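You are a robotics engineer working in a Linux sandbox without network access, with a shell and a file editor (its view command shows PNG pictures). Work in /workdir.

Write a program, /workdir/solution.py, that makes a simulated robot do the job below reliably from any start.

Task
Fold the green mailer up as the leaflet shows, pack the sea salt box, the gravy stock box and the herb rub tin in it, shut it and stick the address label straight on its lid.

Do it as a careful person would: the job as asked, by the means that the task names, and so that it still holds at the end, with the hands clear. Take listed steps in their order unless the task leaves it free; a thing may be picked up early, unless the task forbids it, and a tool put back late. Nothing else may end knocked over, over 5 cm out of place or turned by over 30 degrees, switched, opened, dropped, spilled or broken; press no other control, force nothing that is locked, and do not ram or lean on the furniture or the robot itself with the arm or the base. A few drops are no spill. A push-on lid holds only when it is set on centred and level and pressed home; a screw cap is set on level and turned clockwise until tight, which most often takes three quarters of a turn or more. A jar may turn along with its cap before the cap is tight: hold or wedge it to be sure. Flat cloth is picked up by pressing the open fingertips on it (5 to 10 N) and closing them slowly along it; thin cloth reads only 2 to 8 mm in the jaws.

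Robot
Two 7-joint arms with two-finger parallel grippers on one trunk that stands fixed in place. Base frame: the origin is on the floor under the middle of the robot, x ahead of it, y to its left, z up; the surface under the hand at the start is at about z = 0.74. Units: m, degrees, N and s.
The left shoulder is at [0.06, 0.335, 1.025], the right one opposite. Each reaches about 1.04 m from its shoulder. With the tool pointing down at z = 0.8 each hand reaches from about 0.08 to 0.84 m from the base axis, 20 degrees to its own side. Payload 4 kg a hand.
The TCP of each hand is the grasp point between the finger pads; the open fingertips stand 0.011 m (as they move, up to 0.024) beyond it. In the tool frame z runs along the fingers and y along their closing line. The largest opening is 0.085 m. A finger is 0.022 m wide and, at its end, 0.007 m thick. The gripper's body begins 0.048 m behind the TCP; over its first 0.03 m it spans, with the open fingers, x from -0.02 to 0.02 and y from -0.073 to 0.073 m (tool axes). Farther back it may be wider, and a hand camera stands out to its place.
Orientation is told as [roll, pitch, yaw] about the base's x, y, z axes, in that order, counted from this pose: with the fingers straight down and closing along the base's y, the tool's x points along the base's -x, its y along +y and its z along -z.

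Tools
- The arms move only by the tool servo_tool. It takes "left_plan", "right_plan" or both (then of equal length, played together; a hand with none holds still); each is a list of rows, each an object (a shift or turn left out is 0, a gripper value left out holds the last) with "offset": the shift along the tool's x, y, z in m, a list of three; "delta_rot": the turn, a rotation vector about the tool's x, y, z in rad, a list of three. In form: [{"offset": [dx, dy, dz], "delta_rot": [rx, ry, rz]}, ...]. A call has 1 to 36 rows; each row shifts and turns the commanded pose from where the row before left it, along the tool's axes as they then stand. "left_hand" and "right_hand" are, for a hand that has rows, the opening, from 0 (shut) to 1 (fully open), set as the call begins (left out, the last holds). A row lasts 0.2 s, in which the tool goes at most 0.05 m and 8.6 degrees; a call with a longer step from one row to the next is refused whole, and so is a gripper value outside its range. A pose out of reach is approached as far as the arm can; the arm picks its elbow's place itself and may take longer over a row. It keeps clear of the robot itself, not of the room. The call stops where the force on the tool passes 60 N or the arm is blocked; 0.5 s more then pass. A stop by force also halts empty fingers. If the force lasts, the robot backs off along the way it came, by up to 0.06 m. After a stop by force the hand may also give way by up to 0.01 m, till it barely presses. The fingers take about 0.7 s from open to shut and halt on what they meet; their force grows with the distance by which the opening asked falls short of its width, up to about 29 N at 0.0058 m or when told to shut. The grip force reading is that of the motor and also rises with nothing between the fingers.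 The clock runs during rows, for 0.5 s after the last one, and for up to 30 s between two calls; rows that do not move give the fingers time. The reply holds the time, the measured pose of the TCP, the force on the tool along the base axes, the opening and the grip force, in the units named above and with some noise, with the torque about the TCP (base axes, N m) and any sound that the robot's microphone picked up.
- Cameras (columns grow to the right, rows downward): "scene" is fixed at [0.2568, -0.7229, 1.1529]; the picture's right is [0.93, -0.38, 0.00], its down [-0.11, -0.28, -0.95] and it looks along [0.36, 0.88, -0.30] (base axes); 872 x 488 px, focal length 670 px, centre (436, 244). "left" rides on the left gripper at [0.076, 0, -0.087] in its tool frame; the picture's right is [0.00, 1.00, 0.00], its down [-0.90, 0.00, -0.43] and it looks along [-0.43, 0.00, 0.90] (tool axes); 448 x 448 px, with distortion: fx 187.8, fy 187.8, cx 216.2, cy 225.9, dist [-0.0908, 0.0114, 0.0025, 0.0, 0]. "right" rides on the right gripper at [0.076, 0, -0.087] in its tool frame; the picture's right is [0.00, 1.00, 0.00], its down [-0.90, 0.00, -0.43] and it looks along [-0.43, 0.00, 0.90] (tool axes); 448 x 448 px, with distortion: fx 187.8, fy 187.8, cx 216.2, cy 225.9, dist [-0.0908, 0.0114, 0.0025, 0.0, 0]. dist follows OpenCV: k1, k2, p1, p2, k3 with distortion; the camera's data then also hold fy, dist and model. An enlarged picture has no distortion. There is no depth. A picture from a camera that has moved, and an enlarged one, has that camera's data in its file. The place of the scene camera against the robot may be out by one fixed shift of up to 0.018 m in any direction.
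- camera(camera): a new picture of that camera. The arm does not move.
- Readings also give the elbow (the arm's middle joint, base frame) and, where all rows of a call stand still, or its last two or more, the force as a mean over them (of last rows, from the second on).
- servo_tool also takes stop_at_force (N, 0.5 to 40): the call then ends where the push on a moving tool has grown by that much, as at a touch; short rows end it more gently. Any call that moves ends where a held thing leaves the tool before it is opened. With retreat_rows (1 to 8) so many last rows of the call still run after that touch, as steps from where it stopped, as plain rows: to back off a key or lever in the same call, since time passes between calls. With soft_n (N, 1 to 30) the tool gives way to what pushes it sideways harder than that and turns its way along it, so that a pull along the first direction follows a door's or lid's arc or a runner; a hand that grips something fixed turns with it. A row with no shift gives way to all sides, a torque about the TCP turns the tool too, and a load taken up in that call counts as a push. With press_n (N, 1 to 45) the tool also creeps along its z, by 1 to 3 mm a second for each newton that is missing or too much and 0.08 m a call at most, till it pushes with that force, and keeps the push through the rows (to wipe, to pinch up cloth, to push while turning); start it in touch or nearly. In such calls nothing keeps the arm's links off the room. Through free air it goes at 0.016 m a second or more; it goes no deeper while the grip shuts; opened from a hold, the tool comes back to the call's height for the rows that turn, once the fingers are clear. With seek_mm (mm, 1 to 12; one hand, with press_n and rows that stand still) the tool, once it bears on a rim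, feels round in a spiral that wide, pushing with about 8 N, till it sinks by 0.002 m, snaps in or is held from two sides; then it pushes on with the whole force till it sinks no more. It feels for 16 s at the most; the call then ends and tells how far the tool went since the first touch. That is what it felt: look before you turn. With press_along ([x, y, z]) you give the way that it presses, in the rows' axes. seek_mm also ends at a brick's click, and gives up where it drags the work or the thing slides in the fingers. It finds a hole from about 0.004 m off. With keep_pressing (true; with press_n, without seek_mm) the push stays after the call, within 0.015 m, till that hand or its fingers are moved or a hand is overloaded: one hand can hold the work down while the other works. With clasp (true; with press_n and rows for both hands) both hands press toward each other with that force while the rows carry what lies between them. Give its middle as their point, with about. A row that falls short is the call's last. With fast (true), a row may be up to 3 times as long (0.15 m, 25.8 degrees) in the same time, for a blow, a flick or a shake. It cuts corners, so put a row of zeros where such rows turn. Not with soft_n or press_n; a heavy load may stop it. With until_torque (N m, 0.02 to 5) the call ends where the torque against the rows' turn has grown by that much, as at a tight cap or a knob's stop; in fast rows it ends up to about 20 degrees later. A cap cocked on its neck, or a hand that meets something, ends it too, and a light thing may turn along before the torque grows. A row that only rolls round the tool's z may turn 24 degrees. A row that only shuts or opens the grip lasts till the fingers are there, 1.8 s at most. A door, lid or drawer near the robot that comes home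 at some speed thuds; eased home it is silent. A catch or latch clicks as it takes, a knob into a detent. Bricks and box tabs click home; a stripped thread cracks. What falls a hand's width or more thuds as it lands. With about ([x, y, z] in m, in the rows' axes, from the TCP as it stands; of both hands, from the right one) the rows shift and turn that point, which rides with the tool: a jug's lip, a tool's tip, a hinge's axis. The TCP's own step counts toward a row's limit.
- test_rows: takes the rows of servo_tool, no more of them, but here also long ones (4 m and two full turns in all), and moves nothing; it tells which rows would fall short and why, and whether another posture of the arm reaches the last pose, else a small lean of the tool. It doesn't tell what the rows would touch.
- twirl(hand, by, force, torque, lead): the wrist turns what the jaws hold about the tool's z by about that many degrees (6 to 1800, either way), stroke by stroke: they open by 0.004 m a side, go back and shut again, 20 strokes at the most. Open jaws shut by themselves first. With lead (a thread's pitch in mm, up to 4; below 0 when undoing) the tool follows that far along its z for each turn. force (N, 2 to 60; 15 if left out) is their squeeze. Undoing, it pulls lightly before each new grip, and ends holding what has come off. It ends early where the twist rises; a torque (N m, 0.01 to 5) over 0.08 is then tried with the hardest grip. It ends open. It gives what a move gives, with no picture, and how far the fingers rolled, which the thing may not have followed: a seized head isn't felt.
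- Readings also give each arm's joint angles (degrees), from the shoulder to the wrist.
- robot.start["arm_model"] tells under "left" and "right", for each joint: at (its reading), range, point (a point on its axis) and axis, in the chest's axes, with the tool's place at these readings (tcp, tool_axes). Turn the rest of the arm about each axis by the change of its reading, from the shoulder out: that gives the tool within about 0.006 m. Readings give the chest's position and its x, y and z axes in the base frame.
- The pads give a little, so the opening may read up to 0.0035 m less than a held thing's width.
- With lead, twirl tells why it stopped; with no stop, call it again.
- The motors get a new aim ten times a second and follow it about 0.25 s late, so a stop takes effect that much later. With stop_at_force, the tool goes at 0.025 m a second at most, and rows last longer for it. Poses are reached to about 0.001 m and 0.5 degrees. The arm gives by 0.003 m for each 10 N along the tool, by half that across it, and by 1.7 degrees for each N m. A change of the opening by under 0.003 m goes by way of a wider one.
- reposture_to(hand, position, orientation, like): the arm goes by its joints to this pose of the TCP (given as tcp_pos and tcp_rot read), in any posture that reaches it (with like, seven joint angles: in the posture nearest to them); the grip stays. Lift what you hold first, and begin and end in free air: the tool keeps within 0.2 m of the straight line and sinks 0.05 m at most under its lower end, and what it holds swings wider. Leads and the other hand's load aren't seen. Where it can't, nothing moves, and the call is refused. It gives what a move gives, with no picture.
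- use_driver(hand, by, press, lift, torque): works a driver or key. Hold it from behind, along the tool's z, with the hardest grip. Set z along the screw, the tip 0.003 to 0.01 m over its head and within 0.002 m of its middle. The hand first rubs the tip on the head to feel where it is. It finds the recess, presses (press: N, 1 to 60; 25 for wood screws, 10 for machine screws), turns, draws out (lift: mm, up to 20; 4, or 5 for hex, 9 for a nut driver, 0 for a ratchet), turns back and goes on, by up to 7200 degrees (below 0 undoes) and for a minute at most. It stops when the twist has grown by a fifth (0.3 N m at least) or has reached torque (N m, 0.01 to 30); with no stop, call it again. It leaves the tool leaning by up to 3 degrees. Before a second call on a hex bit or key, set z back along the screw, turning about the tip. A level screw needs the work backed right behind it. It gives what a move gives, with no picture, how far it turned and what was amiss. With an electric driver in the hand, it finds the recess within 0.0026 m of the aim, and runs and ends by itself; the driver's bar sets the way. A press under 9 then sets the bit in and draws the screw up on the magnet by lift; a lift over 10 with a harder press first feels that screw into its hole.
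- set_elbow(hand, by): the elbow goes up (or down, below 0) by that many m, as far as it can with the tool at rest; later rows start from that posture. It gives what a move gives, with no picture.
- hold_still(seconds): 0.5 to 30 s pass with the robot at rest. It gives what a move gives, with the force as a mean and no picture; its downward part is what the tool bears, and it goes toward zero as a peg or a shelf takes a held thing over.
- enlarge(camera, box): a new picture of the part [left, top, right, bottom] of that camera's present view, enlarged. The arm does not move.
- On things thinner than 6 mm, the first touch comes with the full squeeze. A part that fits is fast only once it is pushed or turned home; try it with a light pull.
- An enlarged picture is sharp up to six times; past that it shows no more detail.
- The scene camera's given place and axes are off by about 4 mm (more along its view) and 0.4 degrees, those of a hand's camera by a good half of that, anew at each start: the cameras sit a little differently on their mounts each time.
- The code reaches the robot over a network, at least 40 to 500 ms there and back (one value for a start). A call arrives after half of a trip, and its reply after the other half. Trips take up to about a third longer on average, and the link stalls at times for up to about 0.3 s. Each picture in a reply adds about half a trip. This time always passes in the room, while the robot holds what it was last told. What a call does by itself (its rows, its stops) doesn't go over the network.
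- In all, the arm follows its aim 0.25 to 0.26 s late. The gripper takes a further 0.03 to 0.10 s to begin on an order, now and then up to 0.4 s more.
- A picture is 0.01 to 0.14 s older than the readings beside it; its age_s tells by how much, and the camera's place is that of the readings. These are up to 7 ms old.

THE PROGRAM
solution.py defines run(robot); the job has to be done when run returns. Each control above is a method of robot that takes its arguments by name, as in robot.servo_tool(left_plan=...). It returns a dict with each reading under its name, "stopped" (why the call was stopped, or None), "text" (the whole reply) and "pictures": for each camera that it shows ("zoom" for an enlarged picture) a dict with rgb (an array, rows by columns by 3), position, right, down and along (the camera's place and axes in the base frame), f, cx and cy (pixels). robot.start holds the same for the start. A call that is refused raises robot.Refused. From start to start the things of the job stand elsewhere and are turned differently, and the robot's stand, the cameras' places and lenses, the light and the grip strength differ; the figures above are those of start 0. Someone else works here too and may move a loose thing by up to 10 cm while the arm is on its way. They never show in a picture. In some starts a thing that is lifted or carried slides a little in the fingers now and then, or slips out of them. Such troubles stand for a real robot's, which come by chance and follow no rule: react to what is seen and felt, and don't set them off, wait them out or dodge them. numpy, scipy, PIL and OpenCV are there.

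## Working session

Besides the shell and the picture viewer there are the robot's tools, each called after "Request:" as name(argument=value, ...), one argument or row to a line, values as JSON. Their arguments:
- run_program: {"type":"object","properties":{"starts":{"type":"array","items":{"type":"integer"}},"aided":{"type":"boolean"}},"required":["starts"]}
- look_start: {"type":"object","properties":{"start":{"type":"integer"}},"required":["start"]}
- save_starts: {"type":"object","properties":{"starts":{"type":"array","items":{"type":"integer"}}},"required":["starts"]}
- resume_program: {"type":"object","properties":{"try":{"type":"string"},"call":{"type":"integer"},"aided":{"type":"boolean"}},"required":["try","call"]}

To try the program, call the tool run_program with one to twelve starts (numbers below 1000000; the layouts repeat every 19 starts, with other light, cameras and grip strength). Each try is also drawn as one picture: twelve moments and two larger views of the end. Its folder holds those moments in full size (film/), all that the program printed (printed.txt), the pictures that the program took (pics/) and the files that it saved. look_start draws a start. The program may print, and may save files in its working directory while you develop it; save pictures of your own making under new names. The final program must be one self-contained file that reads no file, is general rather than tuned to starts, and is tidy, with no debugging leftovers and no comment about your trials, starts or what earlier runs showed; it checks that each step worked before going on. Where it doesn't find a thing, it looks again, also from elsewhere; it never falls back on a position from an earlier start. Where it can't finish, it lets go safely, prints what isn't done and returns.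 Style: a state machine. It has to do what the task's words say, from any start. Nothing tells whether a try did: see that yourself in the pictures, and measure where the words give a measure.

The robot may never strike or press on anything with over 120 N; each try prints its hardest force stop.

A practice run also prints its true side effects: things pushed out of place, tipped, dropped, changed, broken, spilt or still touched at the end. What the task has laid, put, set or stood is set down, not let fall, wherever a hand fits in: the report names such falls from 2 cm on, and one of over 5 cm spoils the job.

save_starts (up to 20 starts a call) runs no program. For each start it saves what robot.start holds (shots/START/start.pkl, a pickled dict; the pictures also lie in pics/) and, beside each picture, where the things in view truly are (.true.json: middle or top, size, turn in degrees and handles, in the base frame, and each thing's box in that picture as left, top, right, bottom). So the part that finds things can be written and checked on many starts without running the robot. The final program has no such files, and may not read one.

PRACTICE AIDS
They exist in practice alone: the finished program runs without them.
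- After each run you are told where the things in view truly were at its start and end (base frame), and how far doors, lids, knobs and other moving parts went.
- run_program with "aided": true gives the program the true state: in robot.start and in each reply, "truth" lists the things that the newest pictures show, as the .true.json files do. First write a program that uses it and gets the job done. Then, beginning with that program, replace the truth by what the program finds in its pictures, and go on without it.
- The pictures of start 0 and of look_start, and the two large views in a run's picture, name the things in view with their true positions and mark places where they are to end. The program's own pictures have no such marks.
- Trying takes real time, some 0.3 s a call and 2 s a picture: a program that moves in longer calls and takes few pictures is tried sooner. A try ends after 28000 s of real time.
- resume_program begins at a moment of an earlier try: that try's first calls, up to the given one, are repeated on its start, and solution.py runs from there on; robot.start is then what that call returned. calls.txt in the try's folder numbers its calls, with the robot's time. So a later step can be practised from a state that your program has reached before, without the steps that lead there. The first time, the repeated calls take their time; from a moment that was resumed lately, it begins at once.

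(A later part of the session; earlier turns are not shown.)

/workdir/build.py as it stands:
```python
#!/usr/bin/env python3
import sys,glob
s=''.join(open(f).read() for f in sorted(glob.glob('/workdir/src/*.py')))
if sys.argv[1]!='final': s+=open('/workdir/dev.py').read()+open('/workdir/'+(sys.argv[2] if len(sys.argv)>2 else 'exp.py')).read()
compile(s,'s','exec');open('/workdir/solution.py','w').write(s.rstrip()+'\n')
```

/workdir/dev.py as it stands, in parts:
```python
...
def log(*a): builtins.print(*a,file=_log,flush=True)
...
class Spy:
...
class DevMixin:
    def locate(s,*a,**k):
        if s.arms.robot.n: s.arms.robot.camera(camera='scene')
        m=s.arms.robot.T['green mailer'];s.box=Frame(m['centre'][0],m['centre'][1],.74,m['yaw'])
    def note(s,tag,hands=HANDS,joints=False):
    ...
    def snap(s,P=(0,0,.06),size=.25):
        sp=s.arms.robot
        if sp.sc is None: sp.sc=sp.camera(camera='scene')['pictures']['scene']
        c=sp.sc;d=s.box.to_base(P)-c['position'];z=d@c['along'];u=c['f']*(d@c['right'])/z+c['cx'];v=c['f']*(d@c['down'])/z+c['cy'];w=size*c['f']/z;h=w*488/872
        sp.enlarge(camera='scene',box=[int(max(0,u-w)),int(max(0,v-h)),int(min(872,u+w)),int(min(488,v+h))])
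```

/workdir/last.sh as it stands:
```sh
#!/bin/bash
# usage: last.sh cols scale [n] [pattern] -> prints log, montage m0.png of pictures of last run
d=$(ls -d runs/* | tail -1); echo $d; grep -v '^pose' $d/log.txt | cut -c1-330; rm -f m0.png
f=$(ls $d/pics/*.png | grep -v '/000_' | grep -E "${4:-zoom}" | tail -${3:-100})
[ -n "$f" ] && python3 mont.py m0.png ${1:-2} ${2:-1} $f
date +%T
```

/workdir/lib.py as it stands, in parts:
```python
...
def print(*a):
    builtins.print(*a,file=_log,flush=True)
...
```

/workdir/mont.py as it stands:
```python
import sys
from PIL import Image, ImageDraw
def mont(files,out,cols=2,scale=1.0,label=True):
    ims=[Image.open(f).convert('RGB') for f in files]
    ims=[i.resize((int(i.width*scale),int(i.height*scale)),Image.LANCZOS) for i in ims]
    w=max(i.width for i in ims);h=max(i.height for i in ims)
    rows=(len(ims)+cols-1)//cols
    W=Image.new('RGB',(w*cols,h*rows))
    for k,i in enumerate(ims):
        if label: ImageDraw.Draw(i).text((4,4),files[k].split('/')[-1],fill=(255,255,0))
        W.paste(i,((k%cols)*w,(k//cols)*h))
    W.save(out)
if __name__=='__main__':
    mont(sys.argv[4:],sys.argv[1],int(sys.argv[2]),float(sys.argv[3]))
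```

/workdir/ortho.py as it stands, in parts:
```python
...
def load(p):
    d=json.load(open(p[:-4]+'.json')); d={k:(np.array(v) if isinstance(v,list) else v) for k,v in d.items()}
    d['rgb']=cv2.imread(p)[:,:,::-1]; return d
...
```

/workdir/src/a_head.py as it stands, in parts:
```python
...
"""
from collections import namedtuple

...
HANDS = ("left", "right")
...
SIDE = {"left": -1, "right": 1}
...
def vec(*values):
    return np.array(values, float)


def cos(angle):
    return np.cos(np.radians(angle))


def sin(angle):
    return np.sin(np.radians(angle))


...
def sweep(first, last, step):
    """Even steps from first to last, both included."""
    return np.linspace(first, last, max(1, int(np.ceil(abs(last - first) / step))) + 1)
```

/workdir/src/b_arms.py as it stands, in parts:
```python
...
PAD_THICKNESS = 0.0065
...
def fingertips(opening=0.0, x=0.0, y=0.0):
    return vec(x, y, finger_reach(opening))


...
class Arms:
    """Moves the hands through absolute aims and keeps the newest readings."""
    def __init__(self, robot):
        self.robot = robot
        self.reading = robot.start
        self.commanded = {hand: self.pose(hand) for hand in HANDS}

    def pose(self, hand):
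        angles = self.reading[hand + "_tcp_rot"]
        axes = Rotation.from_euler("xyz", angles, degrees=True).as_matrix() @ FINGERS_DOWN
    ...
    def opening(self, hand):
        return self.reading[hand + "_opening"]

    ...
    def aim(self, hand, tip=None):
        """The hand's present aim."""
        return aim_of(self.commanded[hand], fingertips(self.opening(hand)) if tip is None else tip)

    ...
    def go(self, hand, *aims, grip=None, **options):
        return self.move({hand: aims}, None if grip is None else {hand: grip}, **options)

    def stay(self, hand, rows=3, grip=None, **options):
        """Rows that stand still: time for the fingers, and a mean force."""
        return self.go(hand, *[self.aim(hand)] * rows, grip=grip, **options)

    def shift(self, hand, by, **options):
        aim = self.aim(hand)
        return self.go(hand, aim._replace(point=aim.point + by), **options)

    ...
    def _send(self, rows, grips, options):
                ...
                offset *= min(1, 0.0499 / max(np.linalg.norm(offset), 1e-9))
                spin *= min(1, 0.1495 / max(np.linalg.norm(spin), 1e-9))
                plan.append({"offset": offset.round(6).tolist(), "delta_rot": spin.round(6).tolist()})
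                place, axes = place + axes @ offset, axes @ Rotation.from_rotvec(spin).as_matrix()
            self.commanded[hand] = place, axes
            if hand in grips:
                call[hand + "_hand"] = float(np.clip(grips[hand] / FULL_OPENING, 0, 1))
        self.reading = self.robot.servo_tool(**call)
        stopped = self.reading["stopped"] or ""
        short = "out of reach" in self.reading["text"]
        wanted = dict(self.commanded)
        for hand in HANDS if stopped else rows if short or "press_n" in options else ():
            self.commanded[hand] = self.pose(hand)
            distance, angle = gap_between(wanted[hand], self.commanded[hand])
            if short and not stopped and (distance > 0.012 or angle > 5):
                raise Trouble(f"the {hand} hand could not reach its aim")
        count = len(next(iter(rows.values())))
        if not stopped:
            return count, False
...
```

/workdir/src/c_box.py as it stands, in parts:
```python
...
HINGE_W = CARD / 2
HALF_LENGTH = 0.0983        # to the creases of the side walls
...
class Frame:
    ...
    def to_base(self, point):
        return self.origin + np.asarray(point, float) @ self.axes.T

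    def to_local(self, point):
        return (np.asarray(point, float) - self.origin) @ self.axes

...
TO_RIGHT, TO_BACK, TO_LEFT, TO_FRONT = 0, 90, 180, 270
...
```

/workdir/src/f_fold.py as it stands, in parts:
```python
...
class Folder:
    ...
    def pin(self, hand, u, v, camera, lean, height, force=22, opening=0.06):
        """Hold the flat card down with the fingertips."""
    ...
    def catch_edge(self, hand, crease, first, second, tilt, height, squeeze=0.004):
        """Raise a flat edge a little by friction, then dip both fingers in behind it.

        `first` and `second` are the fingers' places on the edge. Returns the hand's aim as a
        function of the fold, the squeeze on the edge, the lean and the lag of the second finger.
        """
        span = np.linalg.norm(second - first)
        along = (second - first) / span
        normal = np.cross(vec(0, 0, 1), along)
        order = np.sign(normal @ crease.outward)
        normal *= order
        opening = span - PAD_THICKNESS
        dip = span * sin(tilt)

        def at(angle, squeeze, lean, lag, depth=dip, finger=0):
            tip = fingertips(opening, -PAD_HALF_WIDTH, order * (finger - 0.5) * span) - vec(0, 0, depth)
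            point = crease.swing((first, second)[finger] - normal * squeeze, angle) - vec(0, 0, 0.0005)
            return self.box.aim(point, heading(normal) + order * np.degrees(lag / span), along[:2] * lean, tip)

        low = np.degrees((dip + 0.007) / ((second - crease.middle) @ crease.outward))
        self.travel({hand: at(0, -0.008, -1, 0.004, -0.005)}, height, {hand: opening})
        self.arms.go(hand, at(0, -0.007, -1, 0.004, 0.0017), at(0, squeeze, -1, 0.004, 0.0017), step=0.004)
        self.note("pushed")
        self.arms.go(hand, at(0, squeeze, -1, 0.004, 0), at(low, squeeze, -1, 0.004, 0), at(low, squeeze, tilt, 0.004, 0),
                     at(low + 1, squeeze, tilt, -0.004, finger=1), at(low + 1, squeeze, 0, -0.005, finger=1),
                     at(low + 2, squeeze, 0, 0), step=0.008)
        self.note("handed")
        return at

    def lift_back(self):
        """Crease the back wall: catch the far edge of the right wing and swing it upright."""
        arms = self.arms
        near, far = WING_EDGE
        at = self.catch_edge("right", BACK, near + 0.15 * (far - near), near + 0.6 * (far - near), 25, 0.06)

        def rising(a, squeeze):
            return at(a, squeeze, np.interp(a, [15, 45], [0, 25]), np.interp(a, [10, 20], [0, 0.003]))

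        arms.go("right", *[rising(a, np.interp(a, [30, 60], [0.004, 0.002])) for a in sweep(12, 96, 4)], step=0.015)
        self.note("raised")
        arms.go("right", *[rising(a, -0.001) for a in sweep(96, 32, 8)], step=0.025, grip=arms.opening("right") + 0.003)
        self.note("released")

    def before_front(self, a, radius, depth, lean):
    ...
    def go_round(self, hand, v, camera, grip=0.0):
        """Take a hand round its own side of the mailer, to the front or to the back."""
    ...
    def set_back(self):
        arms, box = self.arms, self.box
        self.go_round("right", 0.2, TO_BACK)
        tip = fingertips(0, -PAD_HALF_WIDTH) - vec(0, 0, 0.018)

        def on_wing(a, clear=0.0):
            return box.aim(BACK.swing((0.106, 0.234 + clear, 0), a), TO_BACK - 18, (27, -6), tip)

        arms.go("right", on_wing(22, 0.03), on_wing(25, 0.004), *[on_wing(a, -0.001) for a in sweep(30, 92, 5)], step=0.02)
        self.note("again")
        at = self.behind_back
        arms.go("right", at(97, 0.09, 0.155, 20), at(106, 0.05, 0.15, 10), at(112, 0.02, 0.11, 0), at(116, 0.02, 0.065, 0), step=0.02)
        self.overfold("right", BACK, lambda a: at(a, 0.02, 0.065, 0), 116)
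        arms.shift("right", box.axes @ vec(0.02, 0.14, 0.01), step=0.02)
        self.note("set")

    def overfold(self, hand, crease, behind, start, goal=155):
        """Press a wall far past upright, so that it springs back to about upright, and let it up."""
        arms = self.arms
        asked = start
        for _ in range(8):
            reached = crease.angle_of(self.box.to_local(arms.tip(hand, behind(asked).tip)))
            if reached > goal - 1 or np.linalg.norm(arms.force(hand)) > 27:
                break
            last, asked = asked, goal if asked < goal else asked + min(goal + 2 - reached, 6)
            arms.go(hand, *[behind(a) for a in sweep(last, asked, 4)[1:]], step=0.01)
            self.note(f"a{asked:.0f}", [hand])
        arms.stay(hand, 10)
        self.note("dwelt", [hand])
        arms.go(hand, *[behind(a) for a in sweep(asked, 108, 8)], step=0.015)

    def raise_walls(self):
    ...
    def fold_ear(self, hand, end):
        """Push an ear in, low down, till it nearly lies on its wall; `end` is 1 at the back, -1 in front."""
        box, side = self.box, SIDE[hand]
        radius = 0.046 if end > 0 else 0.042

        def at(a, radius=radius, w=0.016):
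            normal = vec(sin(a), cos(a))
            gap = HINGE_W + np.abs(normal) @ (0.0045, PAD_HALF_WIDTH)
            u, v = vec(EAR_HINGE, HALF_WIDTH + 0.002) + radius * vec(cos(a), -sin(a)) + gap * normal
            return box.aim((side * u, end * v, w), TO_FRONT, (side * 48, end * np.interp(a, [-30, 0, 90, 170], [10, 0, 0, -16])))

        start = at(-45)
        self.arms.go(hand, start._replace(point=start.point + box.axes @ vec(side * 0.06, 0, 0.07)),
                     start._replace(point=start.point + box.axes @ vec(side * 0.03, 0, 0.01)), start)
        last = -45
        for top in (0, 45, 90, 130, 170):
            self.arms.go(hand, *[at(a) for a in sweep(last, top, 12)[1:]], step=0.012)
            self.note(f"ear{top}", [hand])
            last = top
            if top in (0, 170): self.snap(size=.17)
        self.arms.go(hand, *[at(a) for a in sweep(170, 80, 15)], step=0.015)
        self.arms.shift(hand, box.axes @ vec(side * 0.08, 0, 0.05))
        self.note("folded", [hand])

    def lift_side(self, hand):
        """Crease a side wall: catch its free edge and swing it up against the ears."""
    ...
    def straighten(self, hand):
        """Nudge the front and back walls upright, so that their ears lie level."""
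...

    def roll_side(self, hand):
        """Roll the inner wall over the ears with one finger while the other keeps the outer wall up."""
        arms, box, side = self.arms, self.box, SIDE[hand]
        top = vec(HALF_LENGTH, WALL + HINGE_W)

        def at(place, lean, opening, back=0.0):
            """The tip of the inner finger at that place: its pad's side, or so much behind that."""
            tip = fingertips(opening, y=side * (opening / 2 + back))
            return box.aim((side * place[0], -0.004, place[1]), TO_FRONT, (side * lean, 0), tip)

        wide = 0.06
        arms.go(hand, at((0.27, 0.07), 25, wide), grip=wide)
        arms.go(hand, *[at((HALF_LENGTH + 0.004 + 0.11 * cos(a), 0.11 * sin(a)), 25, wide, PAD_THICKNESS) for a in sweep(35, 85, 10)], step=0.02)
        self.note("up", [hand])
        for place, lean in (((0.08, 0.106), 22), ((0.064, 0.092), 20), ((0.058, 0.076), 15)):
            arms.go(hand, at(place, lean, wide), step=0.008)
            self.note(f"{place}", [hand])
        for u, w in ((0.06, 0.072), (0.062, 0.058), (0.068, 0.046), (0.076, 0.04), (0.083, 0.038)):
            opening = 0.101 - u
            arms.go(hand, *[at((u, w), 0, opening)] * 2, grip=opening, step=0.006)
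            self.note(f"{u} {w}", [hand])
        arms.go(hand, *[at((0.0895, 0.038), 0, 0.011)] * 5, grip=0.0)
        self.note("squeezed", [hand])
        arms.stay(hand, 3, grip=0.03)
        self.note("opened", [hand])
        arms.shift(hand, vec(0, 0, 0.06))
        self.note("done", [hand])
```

```bash
cd /workdir && ./last.sh 2 1 4 'left|right'
```

```text
runs/037_start4
up #5 t228 r[146,-4,94] F[0.1,-0.4,-0.9] o60 box[0,0,1] y0 t0 B=88 F=86 lbe=-29 lfe=-16 rbe=89 rfe=88 ro=82 rt=4 ri=4
(0.08, 0.106) #7 t230 r[109,-5,94] F[1.6,-0.3,-0.2] o60 box[0,0,1] y0 t0 B=88 F=86 lbe=-29 lfe=-16 rbe=90 rfe=90 ro=90 rt=19 ri=12
(0.064, 0.092) #9 t231 r[93,-5,84] F[0.8,-0.6,1.3] o61 box[0,0,1] y0 t0 B=88 F=86 lbe=-29 lfe=-16 rbe=90 rfe=90 ro=90 rt=46 ri=13
(0.058, 0.076) #11 t232 r[87,-4,72] F[1.1,-0.3,2.7] o62 box[0,0,1] y0 t0 B=88 F=86 lbe=-29 lfe=-16 rbe=89 rfe=89 ro=87 rt=73 ri=10
0.06 0.072 #13 t234 r[81,-4,74] F[1.8,0.1,1.5] o42 box[0,0,1] y0 t0 B=88 F=86 lbe=-29 lfe~-16 rbe=90 rfe=90 ro=90 rt=86 ri=8
0.062 0.058 #15 t235 r[81,-4,60] F[0.4,-0.2,3.4] o39 box[0,0,1] y0 t0 B=88 F=86 lbe=-29 lfe=-16 rbe=90 rfe=90 ro=90 rt=99 ri=17
0.068 0.046 #17 t237 r[84,-3,48] F[-0.9,-0.2,2.9] o33 box[0,0,1] y0 t0 B=88 F=86 lbe=-29 lfe=-16 rbe=90 rfe=90 ro=90 rt=99 ri=38
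   >> 18 stopped in row 3 (right hand): the held thing left the tool; the commanded pose is now the measured one
0.076 0.04 #20 t239 r[88,-2,41] F[-0.7,-1.6,2.9] o25 box[1,0,1] y0 t0 B=88 F=86 lbe=-29 lfe=-16 rbe=90 rfe=90 ro=90 rt=99 ri=54
0.083 0.038 #22 t241 r[91,-2,40] F[-0.2,0.9,4.6] o20 box[1,0,1] y0 t0 B=88 F=86 lbe=-29 lfe=-16 rbe=90 rfe=90 ro=90 rt=98 ri=64
squeezed #24 t243 r[93,-2,41] F[-1.9,2.4,4.1] o18 box[2,-1,1] y0 t0 B=88 F=86 lbe=-29 lfe=-16 rbe=90 rfe=89 ro=89 rt=90 ri=75
opened #26 t245 r[93,-2,42] F[-1.5,-0.2,0.1] o31 box[2,0,1] y0 t0 B=88 F=86 lbe=-29 lfe=-16 rbe=89 rfe=89 ro=89 rt=84 ri=70
done #28 t246 r[96,-2,100] F[0.6,-0.4,0.1] o30 box[6,0,1] y0 t0 B=88 F=86 lbe=-29 lfe=-16 rbe=86 rfe=86 ro=51 rt=58 ri=40
17:43:34
```

View /workdir/m0.png

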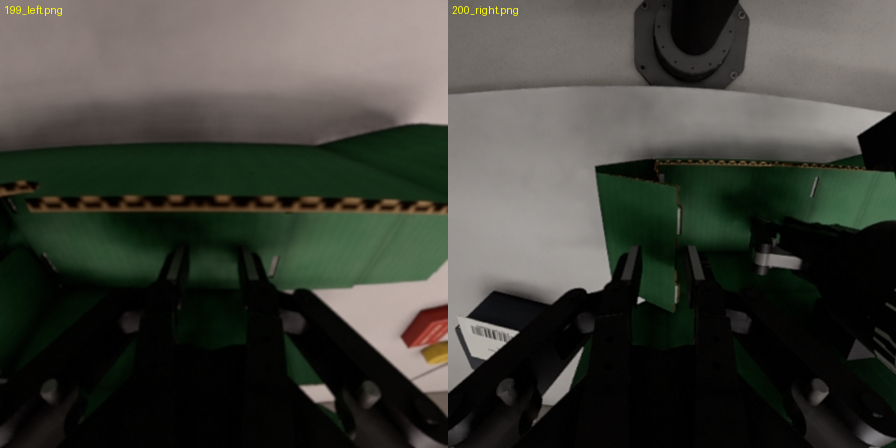

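```bash
cd /workdir && cat > exp.py <<'E'
class D(DevMixin,Folder): pass
def run(robot):
    d=D(Arms(Spy(robot)));arms=d.arms;sp=arms.robot;sp.camera(camera='scene');d.locate();box=d.box
    hand='right';side=1
    def at(place, lean, opening, back=0.0):
        tip = fingertips(opening, y=side * (opening / 2 + back))
        return box.aim((side * place[0], -0.004, place[1]), TO_FRONT, (side * lean, 0), tip)
    try:
        d.note('0',[hand])
        for w in (.040,.042,.044,.046,.048,.044,.040,.036):
            arms.go(hand, *[at((0.0895, w), 0, 0.011)] * 3, grip=0.0);d.note(f'{w}',[hand]);log(arms.reading['right_finger_force'])
        arms.stay(hand, 3, grip=0.03)
        d.note("opened", [hand])
        arms.shift(hand, vec(0, 0, 0.06))
        d.note("done", [hand]);sp.camera(camera='right')
    except Trouble as e: log('TROUBLE',e);d.snap();d.note('end',joints=True)
E
./build.py dev
```

```text
(no output)
```

Request:
resume_program(
  try="runs/037_start4",
  call=161,
  aided=true,
)

```text
start 4: the program ran to its end; ended at 256 s after 24 calls; force stops 0; side effects: kit box is still touched; picture: runs/038_start4/film.png
truly, at the start (base frame, m): green mailer middle [0.52, 0.013, 0.741], turned -88.0 degrees; sea salt box middle [0.458, 0.334, 0.749], turned -66.0 degrees; green mailer inside top [0.524, 0.013, 0.743], turned -88.0 degrees; gravy stock box middle [0.584, 0.317, 0.748], turned -162.0 degrees; herb rub tin middle [0.677, 0.42, 0.749], turned -176.0 degrees; address label middle [0.627, -0.317, 0.815], turned -104.0 degrees; green mailer right wall top middle [0.527, -0.162, 0.741], turned to 0.0 degrees (shut 90.0, open 0.0); green mailer right outer wall middle [0.526, -0.122, 0.741], turned to -0.0 degrees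 (shut 90.0, open 0.0); green mailer right inner wall middle [0.529, -0.201, 0.741], turned to 0.0 degrees (shut 90.0, open 0.0); green mailer right front ear middle [0.431, -0.112, 0.741], turned to -0.0 degrees (shut 90.0, open 0.0); green mailer right back ear middle [0.619, -0.104, 0.741], turned to 0.0 degrees (shut 90.0, open 0.0); label feeder middle [0.663, -0.326, 0.777], turned -104.0 degrees; green mailer front wall middle [0.425, 0.009, 0.741], turned to -0.0 degrees (shut 90.0, open 0.0); green mailer back wall middle [0.616, 0.017, 0.741], turned to -0.0 degrees (shut 90.0, open 0.0); green mailer right lid wing middle [0.714, -0.093, 0.741], turned to 0.0 degrees (shut 90.0, open 0.0); green mailer left inner wall middle [0.511, 0.227, 0.741], turned to 0.0 degrees (shut 90.0, open 0.0)
truly, at the end (base frame, m): green mailer middle [0.451, -0.008, 0.741], turned -88.0 degrees; sea salt box middle [0.458, 0.334, 0.749], turned -66.0 degrees; green mailer inside top [0.455, -0.008, 0.743], turned -88.0 degrees; gravy stock box middle [0.584, 0.317, 0.748], turned -162.0 degrees; herb rub tin middle [0.677, 0.42, 0.749], turned -176.0 degrees; address label middle [0.627, -0.317, 0.815], turned -104.0 degrees; green mailer right inner wall middle [0.455, -0.116, 0.818], turned to 49.8 degrees (shut 90.0, open 0.0); green mailer back wall middle [0.511, -0.006, 0.778], turned to 87.8 degrees (shut 90.0, open 0.0); green mailer right lid wing middle [0.517, -0.12, 0.872], turned to 1.2 degrees (shut 90.0, open 0.0); green mailer right wall top middle [0.456, -0.151, 0.802], turned to 57.7 degrees (shut 90.0, open 0.0); green mailer right front ear middle [0.419, -0.106, 0.778], turned to 86.1 degrees (shut 90.0, open 0.0); green mailer right back ear middle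 [0.488, -0.104, 0.778], turned to 85.7 degrees (shut 90.0, open 0.0); green mailer front wall middle [0.389, -0.01, 0.778], turned to 85.9 degrees (shut 90.0, open 0.0); green mailer right outer wall middle [0.455, -0.129, 0.77], turned to 51.2 degrees (shut 90.0, open 0.0); green mailer left back ear middle [0.52, 0.112, 0.776], turned to -29.0 degrees (shut 90.0, open 0.0); green mailer left outer wall middle [0.446, 0.127, 0.742], turned to 0.1 degrees (shut 90.0, open 0.0)
truly, parts that move: green mailer right wall top turns from 90 (shut) to 0 (open) degrees: 0 at the start, 0 to 99.2 on the way, 57.7 at the end; green mailer right outer wall turns from 90 (shut) to 0 (open) degrees: -0 at the start, -0 to 90.3 on the way, 51.2 at the end; green mailer right inner wall turns from 90 (shut) to 0 (open) degrees: 0 at the start, 0 to 84.9 on the way, 49.8 at the end; green mailer right front ear turns from 90 (shut) to 0 (open) degrees: -0 at the start, -0 to 90.1 on the way, 86.1 at the end; green mailer right back ear turns from 90 (shut) to 0 (open) degrees: 0 at the start, 0 to 90.1 on the way, 85.7 at the end; green mailer front wall turns from 90 (shut) to 0 (open) degrees: -0 at the start, -0 to 86 on the way, 85.9 at the end; green mailer back wall turns from 90 (shut) to 0 (open) degrees: -0 at the start, -0 to 88.7 on the way, 87.8 at the end; green mailer right lid wing turns from 90 (shut) to 0 (open) degrees: 0 at the start, 0 to 1.2 on the way, 1.2 at the end
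```

```bash
cd /workdir && ./last.sh 2 1 4 'left|right'
```

```text
runs/038_start4
0 #3 t241 r[90,-2,40] F[0.5,-0.1,4.9] o20 box[0,0,1] y0 t0 B=88 F=86 lbe=-29 rbe=90 rfe=90 ro=90 rt=98 ri=64
0.04 #5 t243 r[94,-4,40] F[-1.5,2.2,6.5] o19 box[4,-2,2] y0 t0 B=88 F=86 lbe=-29 rbe=90 rfe=89 ro=89 rt=93 ri=72
35.1
0.042 #7 t244 r[95,-4,41] F[-2.5,0.8,0.5] o19 box[4,-2,2] y0 t0 B=88 F=86 lbe=-29 rbe=90 rfe=89 ro=89 rt=92 ri=73
33.7
0.044 #9 t245 r[95,-4,42] F[-2.1,1.4,-1.1] o18 box[4,-2,2] y0 t1 B=88 F=86 lbe=-29 rbe=90 rfe=89 ro=89 rt=90 ri=75
32.2
0.046 #11 t247 r[95,-4,43] F[-2.3,0.9,-1.6] o18 box[4,-2,3] y0 t1 B=88 F=86 lbe=-29 rbe=90 rfe=89 ro=89 rt=89 ri=77
31.1
0.048 #13 t248 r[96,-4,46] F[-2.6,1.0,-1.4] o17 box[5,-2,4] y0 t1 B=88 F=86 lbe=-29 rbe=90 rfe=89 ro=89 rt=84 ri=84
26.1
0.044 #15 t249 r[96,-4,43] F[-1.2,3.3,0.3] o17 box[5,-2,2] y0 t0 B=88 F=86 lbe=-29 rbe=90 rfe=89 ro=89 rt=84 ri=84
26.3
0.04 #17 t251 r[97,-4,41] F[-0.0,2.0,5.3] o17 box[5,-2,1] y0 t0 B=88 F=86 lbe=-29 rbe=90 rfe=89 ro=89 rt=83 ri=84
25.9
0.036 #19 t252 r[97,-4,41] F[2.5,1.0,14.3] o17 box[5,-2,1] y0 t0 B=88 F=86 lbe=-29 rbe=90 rfe=89 ro=89 rt=83 ri=85
25.8
opened #21 t254 r[96,-4,42] F[-1.8,0.6,0.6] o31 box[5,-2,1] y0 t0 B=88 F=86 lbe=-29 rbe=89 rfe=89 ro=88 rt=77 ri=78
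done #23 t255 r[97,-6,93] F[0.2,0.7,-1.2] o30 box[7,-2,1] y0 t0 B=88 F=86 lbe=-29 rbe=86 rfe=86 ro=51 rt=58 ri=50
17:51:30
```

```bash
cd /workdir
cat > exp.py <<'E'
class D(DevMixin,Folder): pass
def run(robot):
    d=D(Arms(Spy(robot)));arms=d.arms;sp=arms.robot;sp.camera(camera='scene');d.locate();box=d.box
    hand='right';side=1
    def at(w, lean, opening):
        tip = fingertips(opening, y=-side * (opening / 2))
        return box.aim((side * .0995, -0.004, w), TO_FRONT, (side * lean, 0), tip)
    try:
        d.note('0',[hand])
        arms.go(hand,at(.04,0,.026),at(.04,0,.026),grip=.026)
        arms.go(hand,at(.028,0,.026),step=.006);d.note('deep',[hand])
        arms.go(hand, *[at(.027, 0, 0.018)] * 3, grip=0.0);d.note('sq',[hand])
        for lean in (0,6,12,0,-6,0):
            arms.go(hand, *[at(.028, lean, arms.opening(hand))] * 3);d.note(f'{lean}',[hand]);log(arms.reading['right_finger_force'])
        arms.stay(hand, 3, grip=0.03)
        d.note("opened", [hand])
        arms.shift(hand, vec(0, 0, 0.07))
        d.note("done", [hand]);sp.camera(camera='right')
    except Trouble as e: log('TROUBLE',e);d.snap();d.note('end',joints=True)
E
./build.py dev
```

```text
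(no output)
```

Request:
resume_program(
  try="runs/037_start4",
  call=161,
  aided=true,
)

```text
start 4: the program ran to its end; ended at 258 s after 25 calls; force stops 0; side effects: kit box is still touched; picture: runs/039_start4/film.png
truly, at the start (base frame, m): green mailer middle [0.52, 0.013, 0.741], turned -88.0 degrees; sea salt box middle [0.458, 0.334, 0.749], turned -66.0 degrees; green mailer inside top [0.524, 0.013, 0.743], turned -88.0 degrees; gravy stock box middle [0.584, 0.317, 0.748], turned -162.0 degrees; herb rub tin middle [0.677, 0.42, 0.749], turned -176.0 degrees; address label middle [0.627, -0.317, 0.815], turned -104.0 degrees; green mailer right wall top middle [0.527, -0.162, 0.741], turned to 0.0 degrees (shut 90.0, open 0.0); green mailer right outer wall middle [0.526, -0.122, 0.741], turned to -0.0 degrees (shut 90.0, open 0.0); green mailer right inner wall middle [0.529, -0.201, 0.741], turned to 0.0 degrees (shut 90.0, open 0.0); green mailer right front ear middle [0.431, -0.112, 0.741], turned to -0.0 degrees (shut 90.0, open 0.0); green mailer right back ear middle [0.619, -0.104, 0.741], turned to 0.0 degrees (shut 90.0, open 0.0); label feeder middle [0.663, -0.326, 0.777], turned -104.0 degrees; green mailer front wall middle [0.425, 0.009, 0.741], turned to -0.0 degrees (shut 90.0, open 0.0); green mailer back wall middle [0.616, 0.017, 0.741], turned to -0.0 degrees (shut 90.0, open 0.0); green mailer right lid wing middle [0.714, -0.093, 0.741], turned to 0.0 degrees (shut 90.0, open 0.0); green mailer left inner wall middle [0.511, 0.227, 0.741], turned to 0.0 degrees (shut 90.0, open 0.0)
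truly, at the end (base frame, m): green mailer middle [0.452, -0.002, 0.741], turned -88.0 degrees; sea salt box middle [0.458, 0.334, 0.749], turned -66.0 degrees; green mailer inside top [0.456, -0.002, 0.743], turned -88.0 degrees; gravy stock box middle [0.584, 0.317, 0.748], turned -162.0 degrees; herb rub tin middle [0.677, 0.42, 0.749], turned -176.0 degrees; address label middle [0.627, -0.317, 0.815], turned -104.0 degrees; green mailer right wall top middle [0.455, -0.097, 0.815], turned to 81.6 degrees (shut 90.0, open 0.0); green mailer back wall middle [0.514, 0.0, 0.778], turned to 85.7 degrees (shut 90.0, open 0.0); green mailer right lid wing middle [0.523, -0.114, 0.871], turned to 1.1 degrees (shut 90.0, open 0.0); green mailer right inner wall middle [0.455, -0.093, 0.78], turned to 97.8 degrees (shut 90.0, open 0.0); green mailer right outer wall middle [0.455, -0.101, 0.778], turned to 89.6 degrees (shut 90.0, open 0.0); green mailer front wall middle [0.39, -0.004, 0.778], turned to 85.7 degrees (shut 90.0, open 0.0); green mailer right front ear middle [0.42, -0.098, 0.779], turned to 89.5 degrees (shut 90.0, open 0.0); green mailer left outer wall middle [0.448, 0.133, 0.742], turned to 0.5 degrees (shut 90.0, open 0.0); green mailer left back ear middle [0.523, 0.118, 0.776], turned to -29.0 degrees (shut 90.0, open 0.0); green mailer left front ear middle [0.379, 0.116, 0.776], turned to -15.8 degrees (shut 90.0, open 0.0)
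truly, parts that move: green mailer right wall top turns from 90 (shut) to 0 (open) degrees: 0 at the start, 0 to 98.4 on the way, 81.6 at the end; green mailer right outer wall turns from 90 (shut) to 0 (open) degrees: -0 at the start, -0 to 90.4 on the way, 89.6 at the end; green mailer right inner wall turns from 90 (shut) to 0 (open) degrees: 0 at the start, 0 to 115.8 on the way, 97.8 at the end; green mailer right front ear turns from 90 (shut) to 0 (open) degrees: -0 at the start, -0 to 90 on the way, 89.5 at the end; green mailer right back ear turns from 90 (shut) to 0 (open) degrees: 0 at the start, 0 to 0 on the way, 0 at the end; green mailer front wall turns from 90 (shut) to 0 (open) degrees: -0 at the start, -0 to 86 on the way, 85.7 at the end; green mailer back wall turns from 90 (shut) to 0 (open) degrees: -0 at the start, -0 to 88 on the way, 85.7 at the end; green mailer right lid wing turns from 90 (shut) to 0 (open) degrees: 0 at the start, 0 to 1.2 on the way, 1.1 at the end
```

```bash
cd /workdir && ./last.sh 2 1 4 'left|right'
```

```text
runs/039_start4
0 #3 t241 r[90,-2,40] F[0.5,-0.1,4.9] o20 box[0,0,1] y0 t0 B=88 F=86 lbe=-29 lfe=-16 rfe=90 ro=90 rt=98 ri=64
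deep #6 t244 r[87,-4,27] F[-1.8,0.2,1.0] o26 box[0,0,1] y0 t0 B=88 F=86 lbe=-29 lfe=-16 rfe=90 ro=89 rt=98 ri=63
sq #8 t245 r[92,-4,28] F[0.4,-0.3,6.4] o17 box[0,0,1] y0 t0 B=88 F=86 lbe=-29 lfe=-16 rfe=90 ro=89 rt=76 ri=96
0 #10 t246 r[94,-4,28] F[1.2,-0.6,7.8] o9 box[-1,-1,1] y0 t0 B=87 F=86 lbe=-29 lfe=-16 rfe=90 ro=90 rt=70 ri=110
39.6
6 #12 t248 r[96,-4,29] F[-5.0,1.7,3.6] o10 box[1,1,4] y0 t2 B=87 F=86 lbe=-29 lfe=-16 rfe=90 ro=90 rt=67 ri=112
39.5
12 #14 t249 r[97,-4,29] F[-6.1,0.7,1.9] o14 box[2,1,5] y0 t2 B=86 F=86 lbe=-29 lfe=-16 rfe=90 ro=90 rt=64 ri=116
38.8
   >> 15 heard: click, click
0 #16 t251 r[96,-4,28] F[3.5,1.8,4.1] o9 box[1,0,2] y0 t0 B=86 F=86 lbe=-29 lfe=-16 rfe=90 ro=90 rt=80 ri=100
39.4
-6 #18 t252 r[96,-4,29] F[4.4,0.8,6.1] o11 box[1,-1,2] y0 t0 B=86 F=86 lbe=-29 lfe=-16 rfe=90 ro=90 rt=84 ri=96
38.7
0 #20 t253 r[96,-5,28] F[1.9,-1.0,4.9] o10 box[1,-1,2] y0 t0 B=86 F=86 lbe=-29 lfe=-16 rfe=90 ro=90 rt=82 ri=99
40.0
opened #22 t256 r[96,-6,28] F[-0.9,-0.4,0.0] o30 box[1,-1,1] y0 t0 B=86 F=86 lbe=-29 lfe=-16 rfe=90 ro=90 rt=82 ri=98
done #24 t257 r[92,-7,99] F[-0.1,0.0,0.8] o30 box[1,-1,1] y0 t0 B=86 F=86 lbe=-29 lfe=-16 rfe=90 ro=90 rt=82 ri=98
17:54:49
```

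```bash
cd /workdir
tail -15 runs/032_start4/solution.py; grep -n "heard" -r runs/039_start4/log.txt; sed -n '/^class D(/,$p' runs/021_start4/solution.py | head -50; python3 - <<'E'
import pickle
s=pickle.load(open('/workdir/shots/4/start.pkl','rb'));print(s.keys());print(s['pictures']['left'].keys())
E
```

```text
        log(*out)
    def snap(s,P=(0,0,.06),size=.25):
        sp=s.arms.robot
        if sp.sc is None: sp.sc=sp.camera(camera='scene')['pictures']['scene']
        c=sp.sc;d=s.box.to_base(P)-c['position'];z=d@c['along'];u=c['f']*(d@c['right'])/z+c['cx'];v=c['f']*(d@c['down'])/z+c['cy'];w=size*c['f']/z;h=w*488/872
        sp.enlarge(camera='scene',box=[int(max(0,u-w)),int(max(0,v-h)),int(min(872,u+w)),int(min(488,v+h))])
class D(DevMixin,Folder): pass
def run(robot):
    d=D(Arms(Spy(robot)));a=d.arms;sp=a.robot;sp.camera(camera='scene');d.locate();box=d.box
    try:
        d.raise_walls();d.snap()
        d.pin('left',-.04,-.008,TO_FRONT,(0,0),.11,opening=.05);d.locate();d.note('pinned',joints=True)
        d.go_round('right',.12,TO_FRONT)
        d.fold_ear('right',1);d.fold_ear('right',-1);d.snap()
    except Trouble as e: log('TROUBLE',e);d.snap();d.note('end',joints=True)
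10:   >> 15 heard: click, click
class D(DevMixin,Folder):
    def drag(d,g):
        a=d.arms;t=fingertips(x=-PAD_HALF_WIDTH);R=.151;V=.09
        d.travel({h:d.box.aim((SIDE[h]*(R+.01),V,.008),OUTWARD[h],tip=t) for h in HANDS},.1,{h:0 for h in HANDS})
        z={}
        for h in HANDS:
            a.shift(h,vec(0,0,-.014),step=.003,stop_at_force=3);z[h]=d.box.to_local(a.tip(h,t))[2]
        def both(fr,r,**k): a.move({h:[fr.aim((SIDE[h]*r,V,z[h]+.0003),OUTWARD[h],tip=t)] for h in HANDS},**k);d.box=fr
        both(d.box,R+.008);both(d.box,R-.0025,step=.003);d.note('clasp')
        both(g,R-.0025,step=.015);both(g,R+.008,step=.015);a.robot.camera(camera='scene');d.note('moved');d.locate()
def run(robot):
    d=D(Arms(Spy(robot)));a=d.arms;d.locate();sp=a.robot
    try:
        d.drag(Frame(.44,.0,.74,-90))
        d.raise_walls();d.snap();d.note('raised',joints=True)
        d.set_walls();d.snap();d.note('set',joints=True)
    except Trouble as e: log('TROUBLE',e);d.snap();d.note('end',joints=True)
dict_keys(['stopped', 'text', 'clock', 'left_tcp_pos', 'left_tcp_rot', 'left_wrist_force', 'left_ft_torque', 'left_opening', 'left_finger_force', 'left_joint angles', 'left_elbow', 'right_tcp_pos', 'right_tcp_rot', 'right_wrist_force', 'right_ft_torque', 'right_opening', 'right_finger_force', 'right_joint angles', 'right_elbow', 'chest position', 'chest axes', 'pictures', 'arm_model'])
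dict_keys(['position', 'right', 'down', 'along', 'f', 'cx', 'cy', 'fy', 'dist', 'model', 'age_s', 'rgb'])
```

```bash
cd /workdir && python3 - <<'E'
s=open('src/f_fold.py').read()
s=s[:s.index("    def roll_side")]
s+='''    def roll_side(self, hand):
        """Roll the inner wall over the ears with one finger while the other keeps the outer wall up."""
        arms, box, side = self.arms, self.box, SIDE[hand]

        def inner(u, w, lean, back=0.0):
            return box.aim((side * u, -0.004, w), TO_FRONT, (side * lean, 0), fingertips(wide, y=side * (wide / 2 + back)))

        def outer(w, opening, lean=0, gap=0.001):
            tip = fingertips(opening, y=-side * opening / 2)
            return box.aim((side * (HALF_LENGTH + HINGE_W + gap), -0.004, w), TO_FRONT, (side * lean, 0), tip)

        wide = 0.06
        arms.go(hand, inner(0.27, 0.07, 25), grip=wide)
        arms.go(hand, *[inner(HALF_LENGTH + 0.004 + 0.11 * cos(a), 0.11 * sin(a), 25, PAD_THICKNESS) for a in sweep(35, 85, 10)], step=0.02)
        arms.go(hand, inner(0.08, 0.106, 22), inner(0.064, 0.092, 20), inner(0.058, 0.076, 15), step=0.008)
        self.note("over", [hand])
        for opening, w in ((0.041, 0.072), (0.039, 0.056), (0.033, 0.044), (0.026, 0.028)):
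            arms.go(hand, *[outer(w, opening)] * 2, grip=opening, step=0.006)
        self.note("deep", [hand])
        arms.sounds.clear()
        arms.go(hand, *[outer(0.027, 0.015, gap=0)] * 6, grip=0.0)
        self.note("squeezed", [hand])
        for lean in (0, -6, 10, -8, 12, -8):
            arms.go(hand, *[outer(0.028, arms.opening(hand), lean, 0)] * 3)
            self.note(f"rock{lean}", [hand])
            if arms.sounds.count("click") >= 2:
                break
        arms.go(hand, *[outer(0.028, 0.01, gap=0)] * 2)
        arms.stay(hand, 3, grip=0.03)
        arms.shift(hand, vec(0, 0, 0.07))
        self.note("done", [hand])

    def withdraw(self, hand):
        """Take a hand up and out to its own side of the mailer."""
        now = self.arms.aim(hand, fingertips())
        u, v, w = self.box.to_local(now.point)
        w = max(w, 0.11)
        self.arms.go(hand, now._replace(point=self.box.to_base((u, v, w))),
                     now._replace(point=self.box.to_base((SIDE[hand] * max(0.24, abs(u)), v, w))),
                     self.box.aim((SIDE[hand] * 0.24, -0.02, 0.11), TO_FRONT), grip=self.arms.opening(hand) + 0.003)

    def hold_inside(self, hand):
        self.withdraw(hand)
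        self.pin(hand, SIDE[hand] * 0.04, 0.004, TO_FRONT, (0, -8), 0.11, opening=0.035)

    def fold_ears(self, hand):
        self.go_round(hand, 0.12, TO_FRONT)
        self.fold_ear(hand, 1)
        self.fold_ear(hand, -1)
'''
old=s[s.index("        last = -45\n"):s.index("        self.arms.go(hand, *[at(a) for a in sweep(170, 80, 15)]")]
s=s.replace(old,'''        self.arms.go(hand, *[at(a) for a in sweep(-45, 170, 12)], step=0.012)
        self.note("pushed", [hand])
''')
s=s.replace('''        self.note("pushed")
''','').replace('''            self.note(f"a{asked:.0f}", [hand])
''','').replace('''        self.note("again")
''','').replace('''        self.note("released")
''','')
open('src/f_fold.py','w').write(s)
s=open('src/b_arms.py').read()
s=s.replace('''for hand in HANDS}

    def pose''','''for hand in HANDS}
        self.sounds = []

    def pose''')
s=s.replace('''        stopped = self.reading["stopped"] or ""
''','''        stopped = self.reading["stopped"] or ""
        self.sounds += re.findall("click|thud", self.reading["text"])
''')
open('src/b_arms.py','w').write(s)
s=open('src/a_head.py').read()
s=s.replace("from collections","import re\nfrom collections")
open('src/a_head.py','w').write(s)
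E
cat > exp.py <<'E'
class D(DevMixin,Folder): pass
def run(robot):
    d=D(Arms(Spy(robot)));a=d.arms;sp=a.robot;sp.camera(camera='scene');d.locate()
    try:
        d.raise_walls();d.locate()
        d.fold_ears('right');d.withdraw('left');d.locate();d.hold_inside('right');d.locate();d.note('held')
        d.fold_ears('left');d.locate();d.straighten('left');d.locate();d.lift_side('left');d.locate();d.roll_side('left');d.snap(size=.17)
        d.withdraw('right');d.locate();d.hold_inside('left');d.locate();d.note('held')
        d.lift_side('right');d.locate();d.roll_side('right');d.withdraw('right');d.withdraw('left');d.snap(size=.17);d.note('end')
    except Trouble as e: log('TROUBLE',e);d.snap();d.note('end',joints=True)
E
./build.py dev
```

```text
(no output)
```

Request:
resume_program(
  try="runs/021_start4",
  call=10,
  aided=true,
)

```text
start 4: the program ran to its end; ended at 335 s after 189 calls; force stops 0; side effects: none; picture: runs/040_start4/film.png
truly, at the start (base frame, m): green mailer middle [0.52, 0.013, 0.741], turned -88.0 degrees; sea salt box middle [0.458, 0.334, 0.749], turned -66.0 degrees; green mailer inside top [0.524, 0.013, 0.743], turned -88.0 degrees; gravy stock box middle [0.584, 0.317, 0.748], turned -162.0 degrees; herb rub tin middle [0.677, 0.42, 0.749], turned -176.0 degrees; address label middle [0.627, -0.317, 0.815], turned -104.0 degrees; green mailer right wall top middle [0.527, -0.162, 0.741], turned to 0.0 degrees (shut 90.0, open 0.0); green mailer right outer wall middle [0.526, -0.122, 0.741], turned to -0.0 degrees (shut 90.0, open 0.0); green mailer right inner wall middle [0.529, -0.201, 0.741], turned to 0.0 degrees (shut 90.0, open 0.0); green mailer right front ear middle [0.431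, -0.112, 0.741], turned to -0.0 degrees (shut 90.0, open 0.0); green mailer right back ear middle [0.619, -0.104, 0.741], turned to 0.0 degrees (shut 90.0, open 0.0); label feeder middle [0.663, -0.326, 0.777], turned -104.0 degrees; green mailer front wall middle [0.425, 0.009, 0.741], turned to -0.0 degrees (shut 90.0, open 0.0); green mailer back wall middle [0.616, 0.017, 0.741], turned to -0.0 degrees (shut 90.0, open 0.0); green mailer right lid wing middle [0.714, -0.093, 0.741], turned to 0.0 degrees (shut 90.0, open 0.0); green mailer left inner wall middle [0.511, 0.227, 0.741], turned to 0.0 degrees (shut 90.0, open 0.0)
truly, at the end (base frame, m): green mailer middle [0.451, 0.008, 0.741], turned -90.0 degrees; sea salt box middle [0.458, 0.334, 0.749], turned -66.0 degrees; gravy stock box middle [0.584, 0.317, 0.748], turned -162.0 degrees; herb rub tin middle [0.677, 0.42, 0.749], turned -176.0 degrees; address label middle [0.627, -0.317, 0.815], turned -104.0 degrees; green mailer right wall top middle [0.451, -0.135, 0.802], turned to 57.4 degrees (shut 90.0, open 0.0); green mailer right inner wall middle [0.451, -0.122, 0.838], turned to 1.5 degrees (shut 90.0, open 0.0); green mailer right outer wall middle [0.451, -0.113, 0.77], turned to 50.9 degrees (shut 90.0, open 0.0); green mailer left lid wing middle [0.517, 0.123, 0.872], turned to 1.1 degrees (shut 90.0, open 0.0); green mailer left wall top middle [0.45, 0.104, 0.815], turned to 81.4 degrees (shut 90.0, open 0.0); green mailer right lid wing middle [0.519, -0.106, 0.871], turned to 0.1 degrees (shut 90.0, open 0.0); green mailer right front ear middle [0.416, -0.088, 0.778], turned to 86.4 degrees (shut 90.0, open 0.0); green mailer left outer wall middle [0.45, 0.107, 0.778], turned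 to 89.6 degrees (shut 90.0, open 0.0); green mailer right back ear middle [0.486, -0.089, 0.778], turned to 84.8 degrees (shut 90.0, open 0.0); green mailer left front ear middle [0.415, 0.103, 0.778], turned to 89.5 degrees (shut 90.0, open 0.0); green mailer left inner wall middle [0.45, 0.1, 0.78], turned to 98.0 degrees (shut 90.0, open 0.0)
truly, parts that move: green mailer right wall top turns from 90 (shut) to 0 (open) degrees: 0 at the start, 0 to 98.9 on the way, 57.4 at the end; green mailer right outer wall turns from 90 (shut) to 0 (open) degrees: -0 at the start, -0 to 90.6 on the way, 50.9 at the end; green mailer right inner wall turns from 90 (shut) to 0 (open) degrees: 0 at the start, -1.9 to 17.7 on the way, 1.5 at the end; green mailer right front ear turns from 90 (shut) to 0 (open) degrees: -0 at the start, -38.3 to 166.6 on the way, 86.4 at the end; green mailer right back ear turns from 90 (shut) to 0 (open) degrees: 0 at the start, -48.7 to 164.2 on the way, 84.8 at the end; green mailer front wall turns from 90 (shut) to 0 (open) degrees: -0 at the start, -0 to 151.8 on the way, 86.1 at the end; green mailer back wall turns from 90 (shut) to 0 (open) degrees: -0 at the start, -0 to 154.6 on the way, 86 at the end; green mailer right lid wing turns from 90 (shut) to 0 (open) degrees: 0 at the start, 0 to 7.9 on the way, 0.1 at the end
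```

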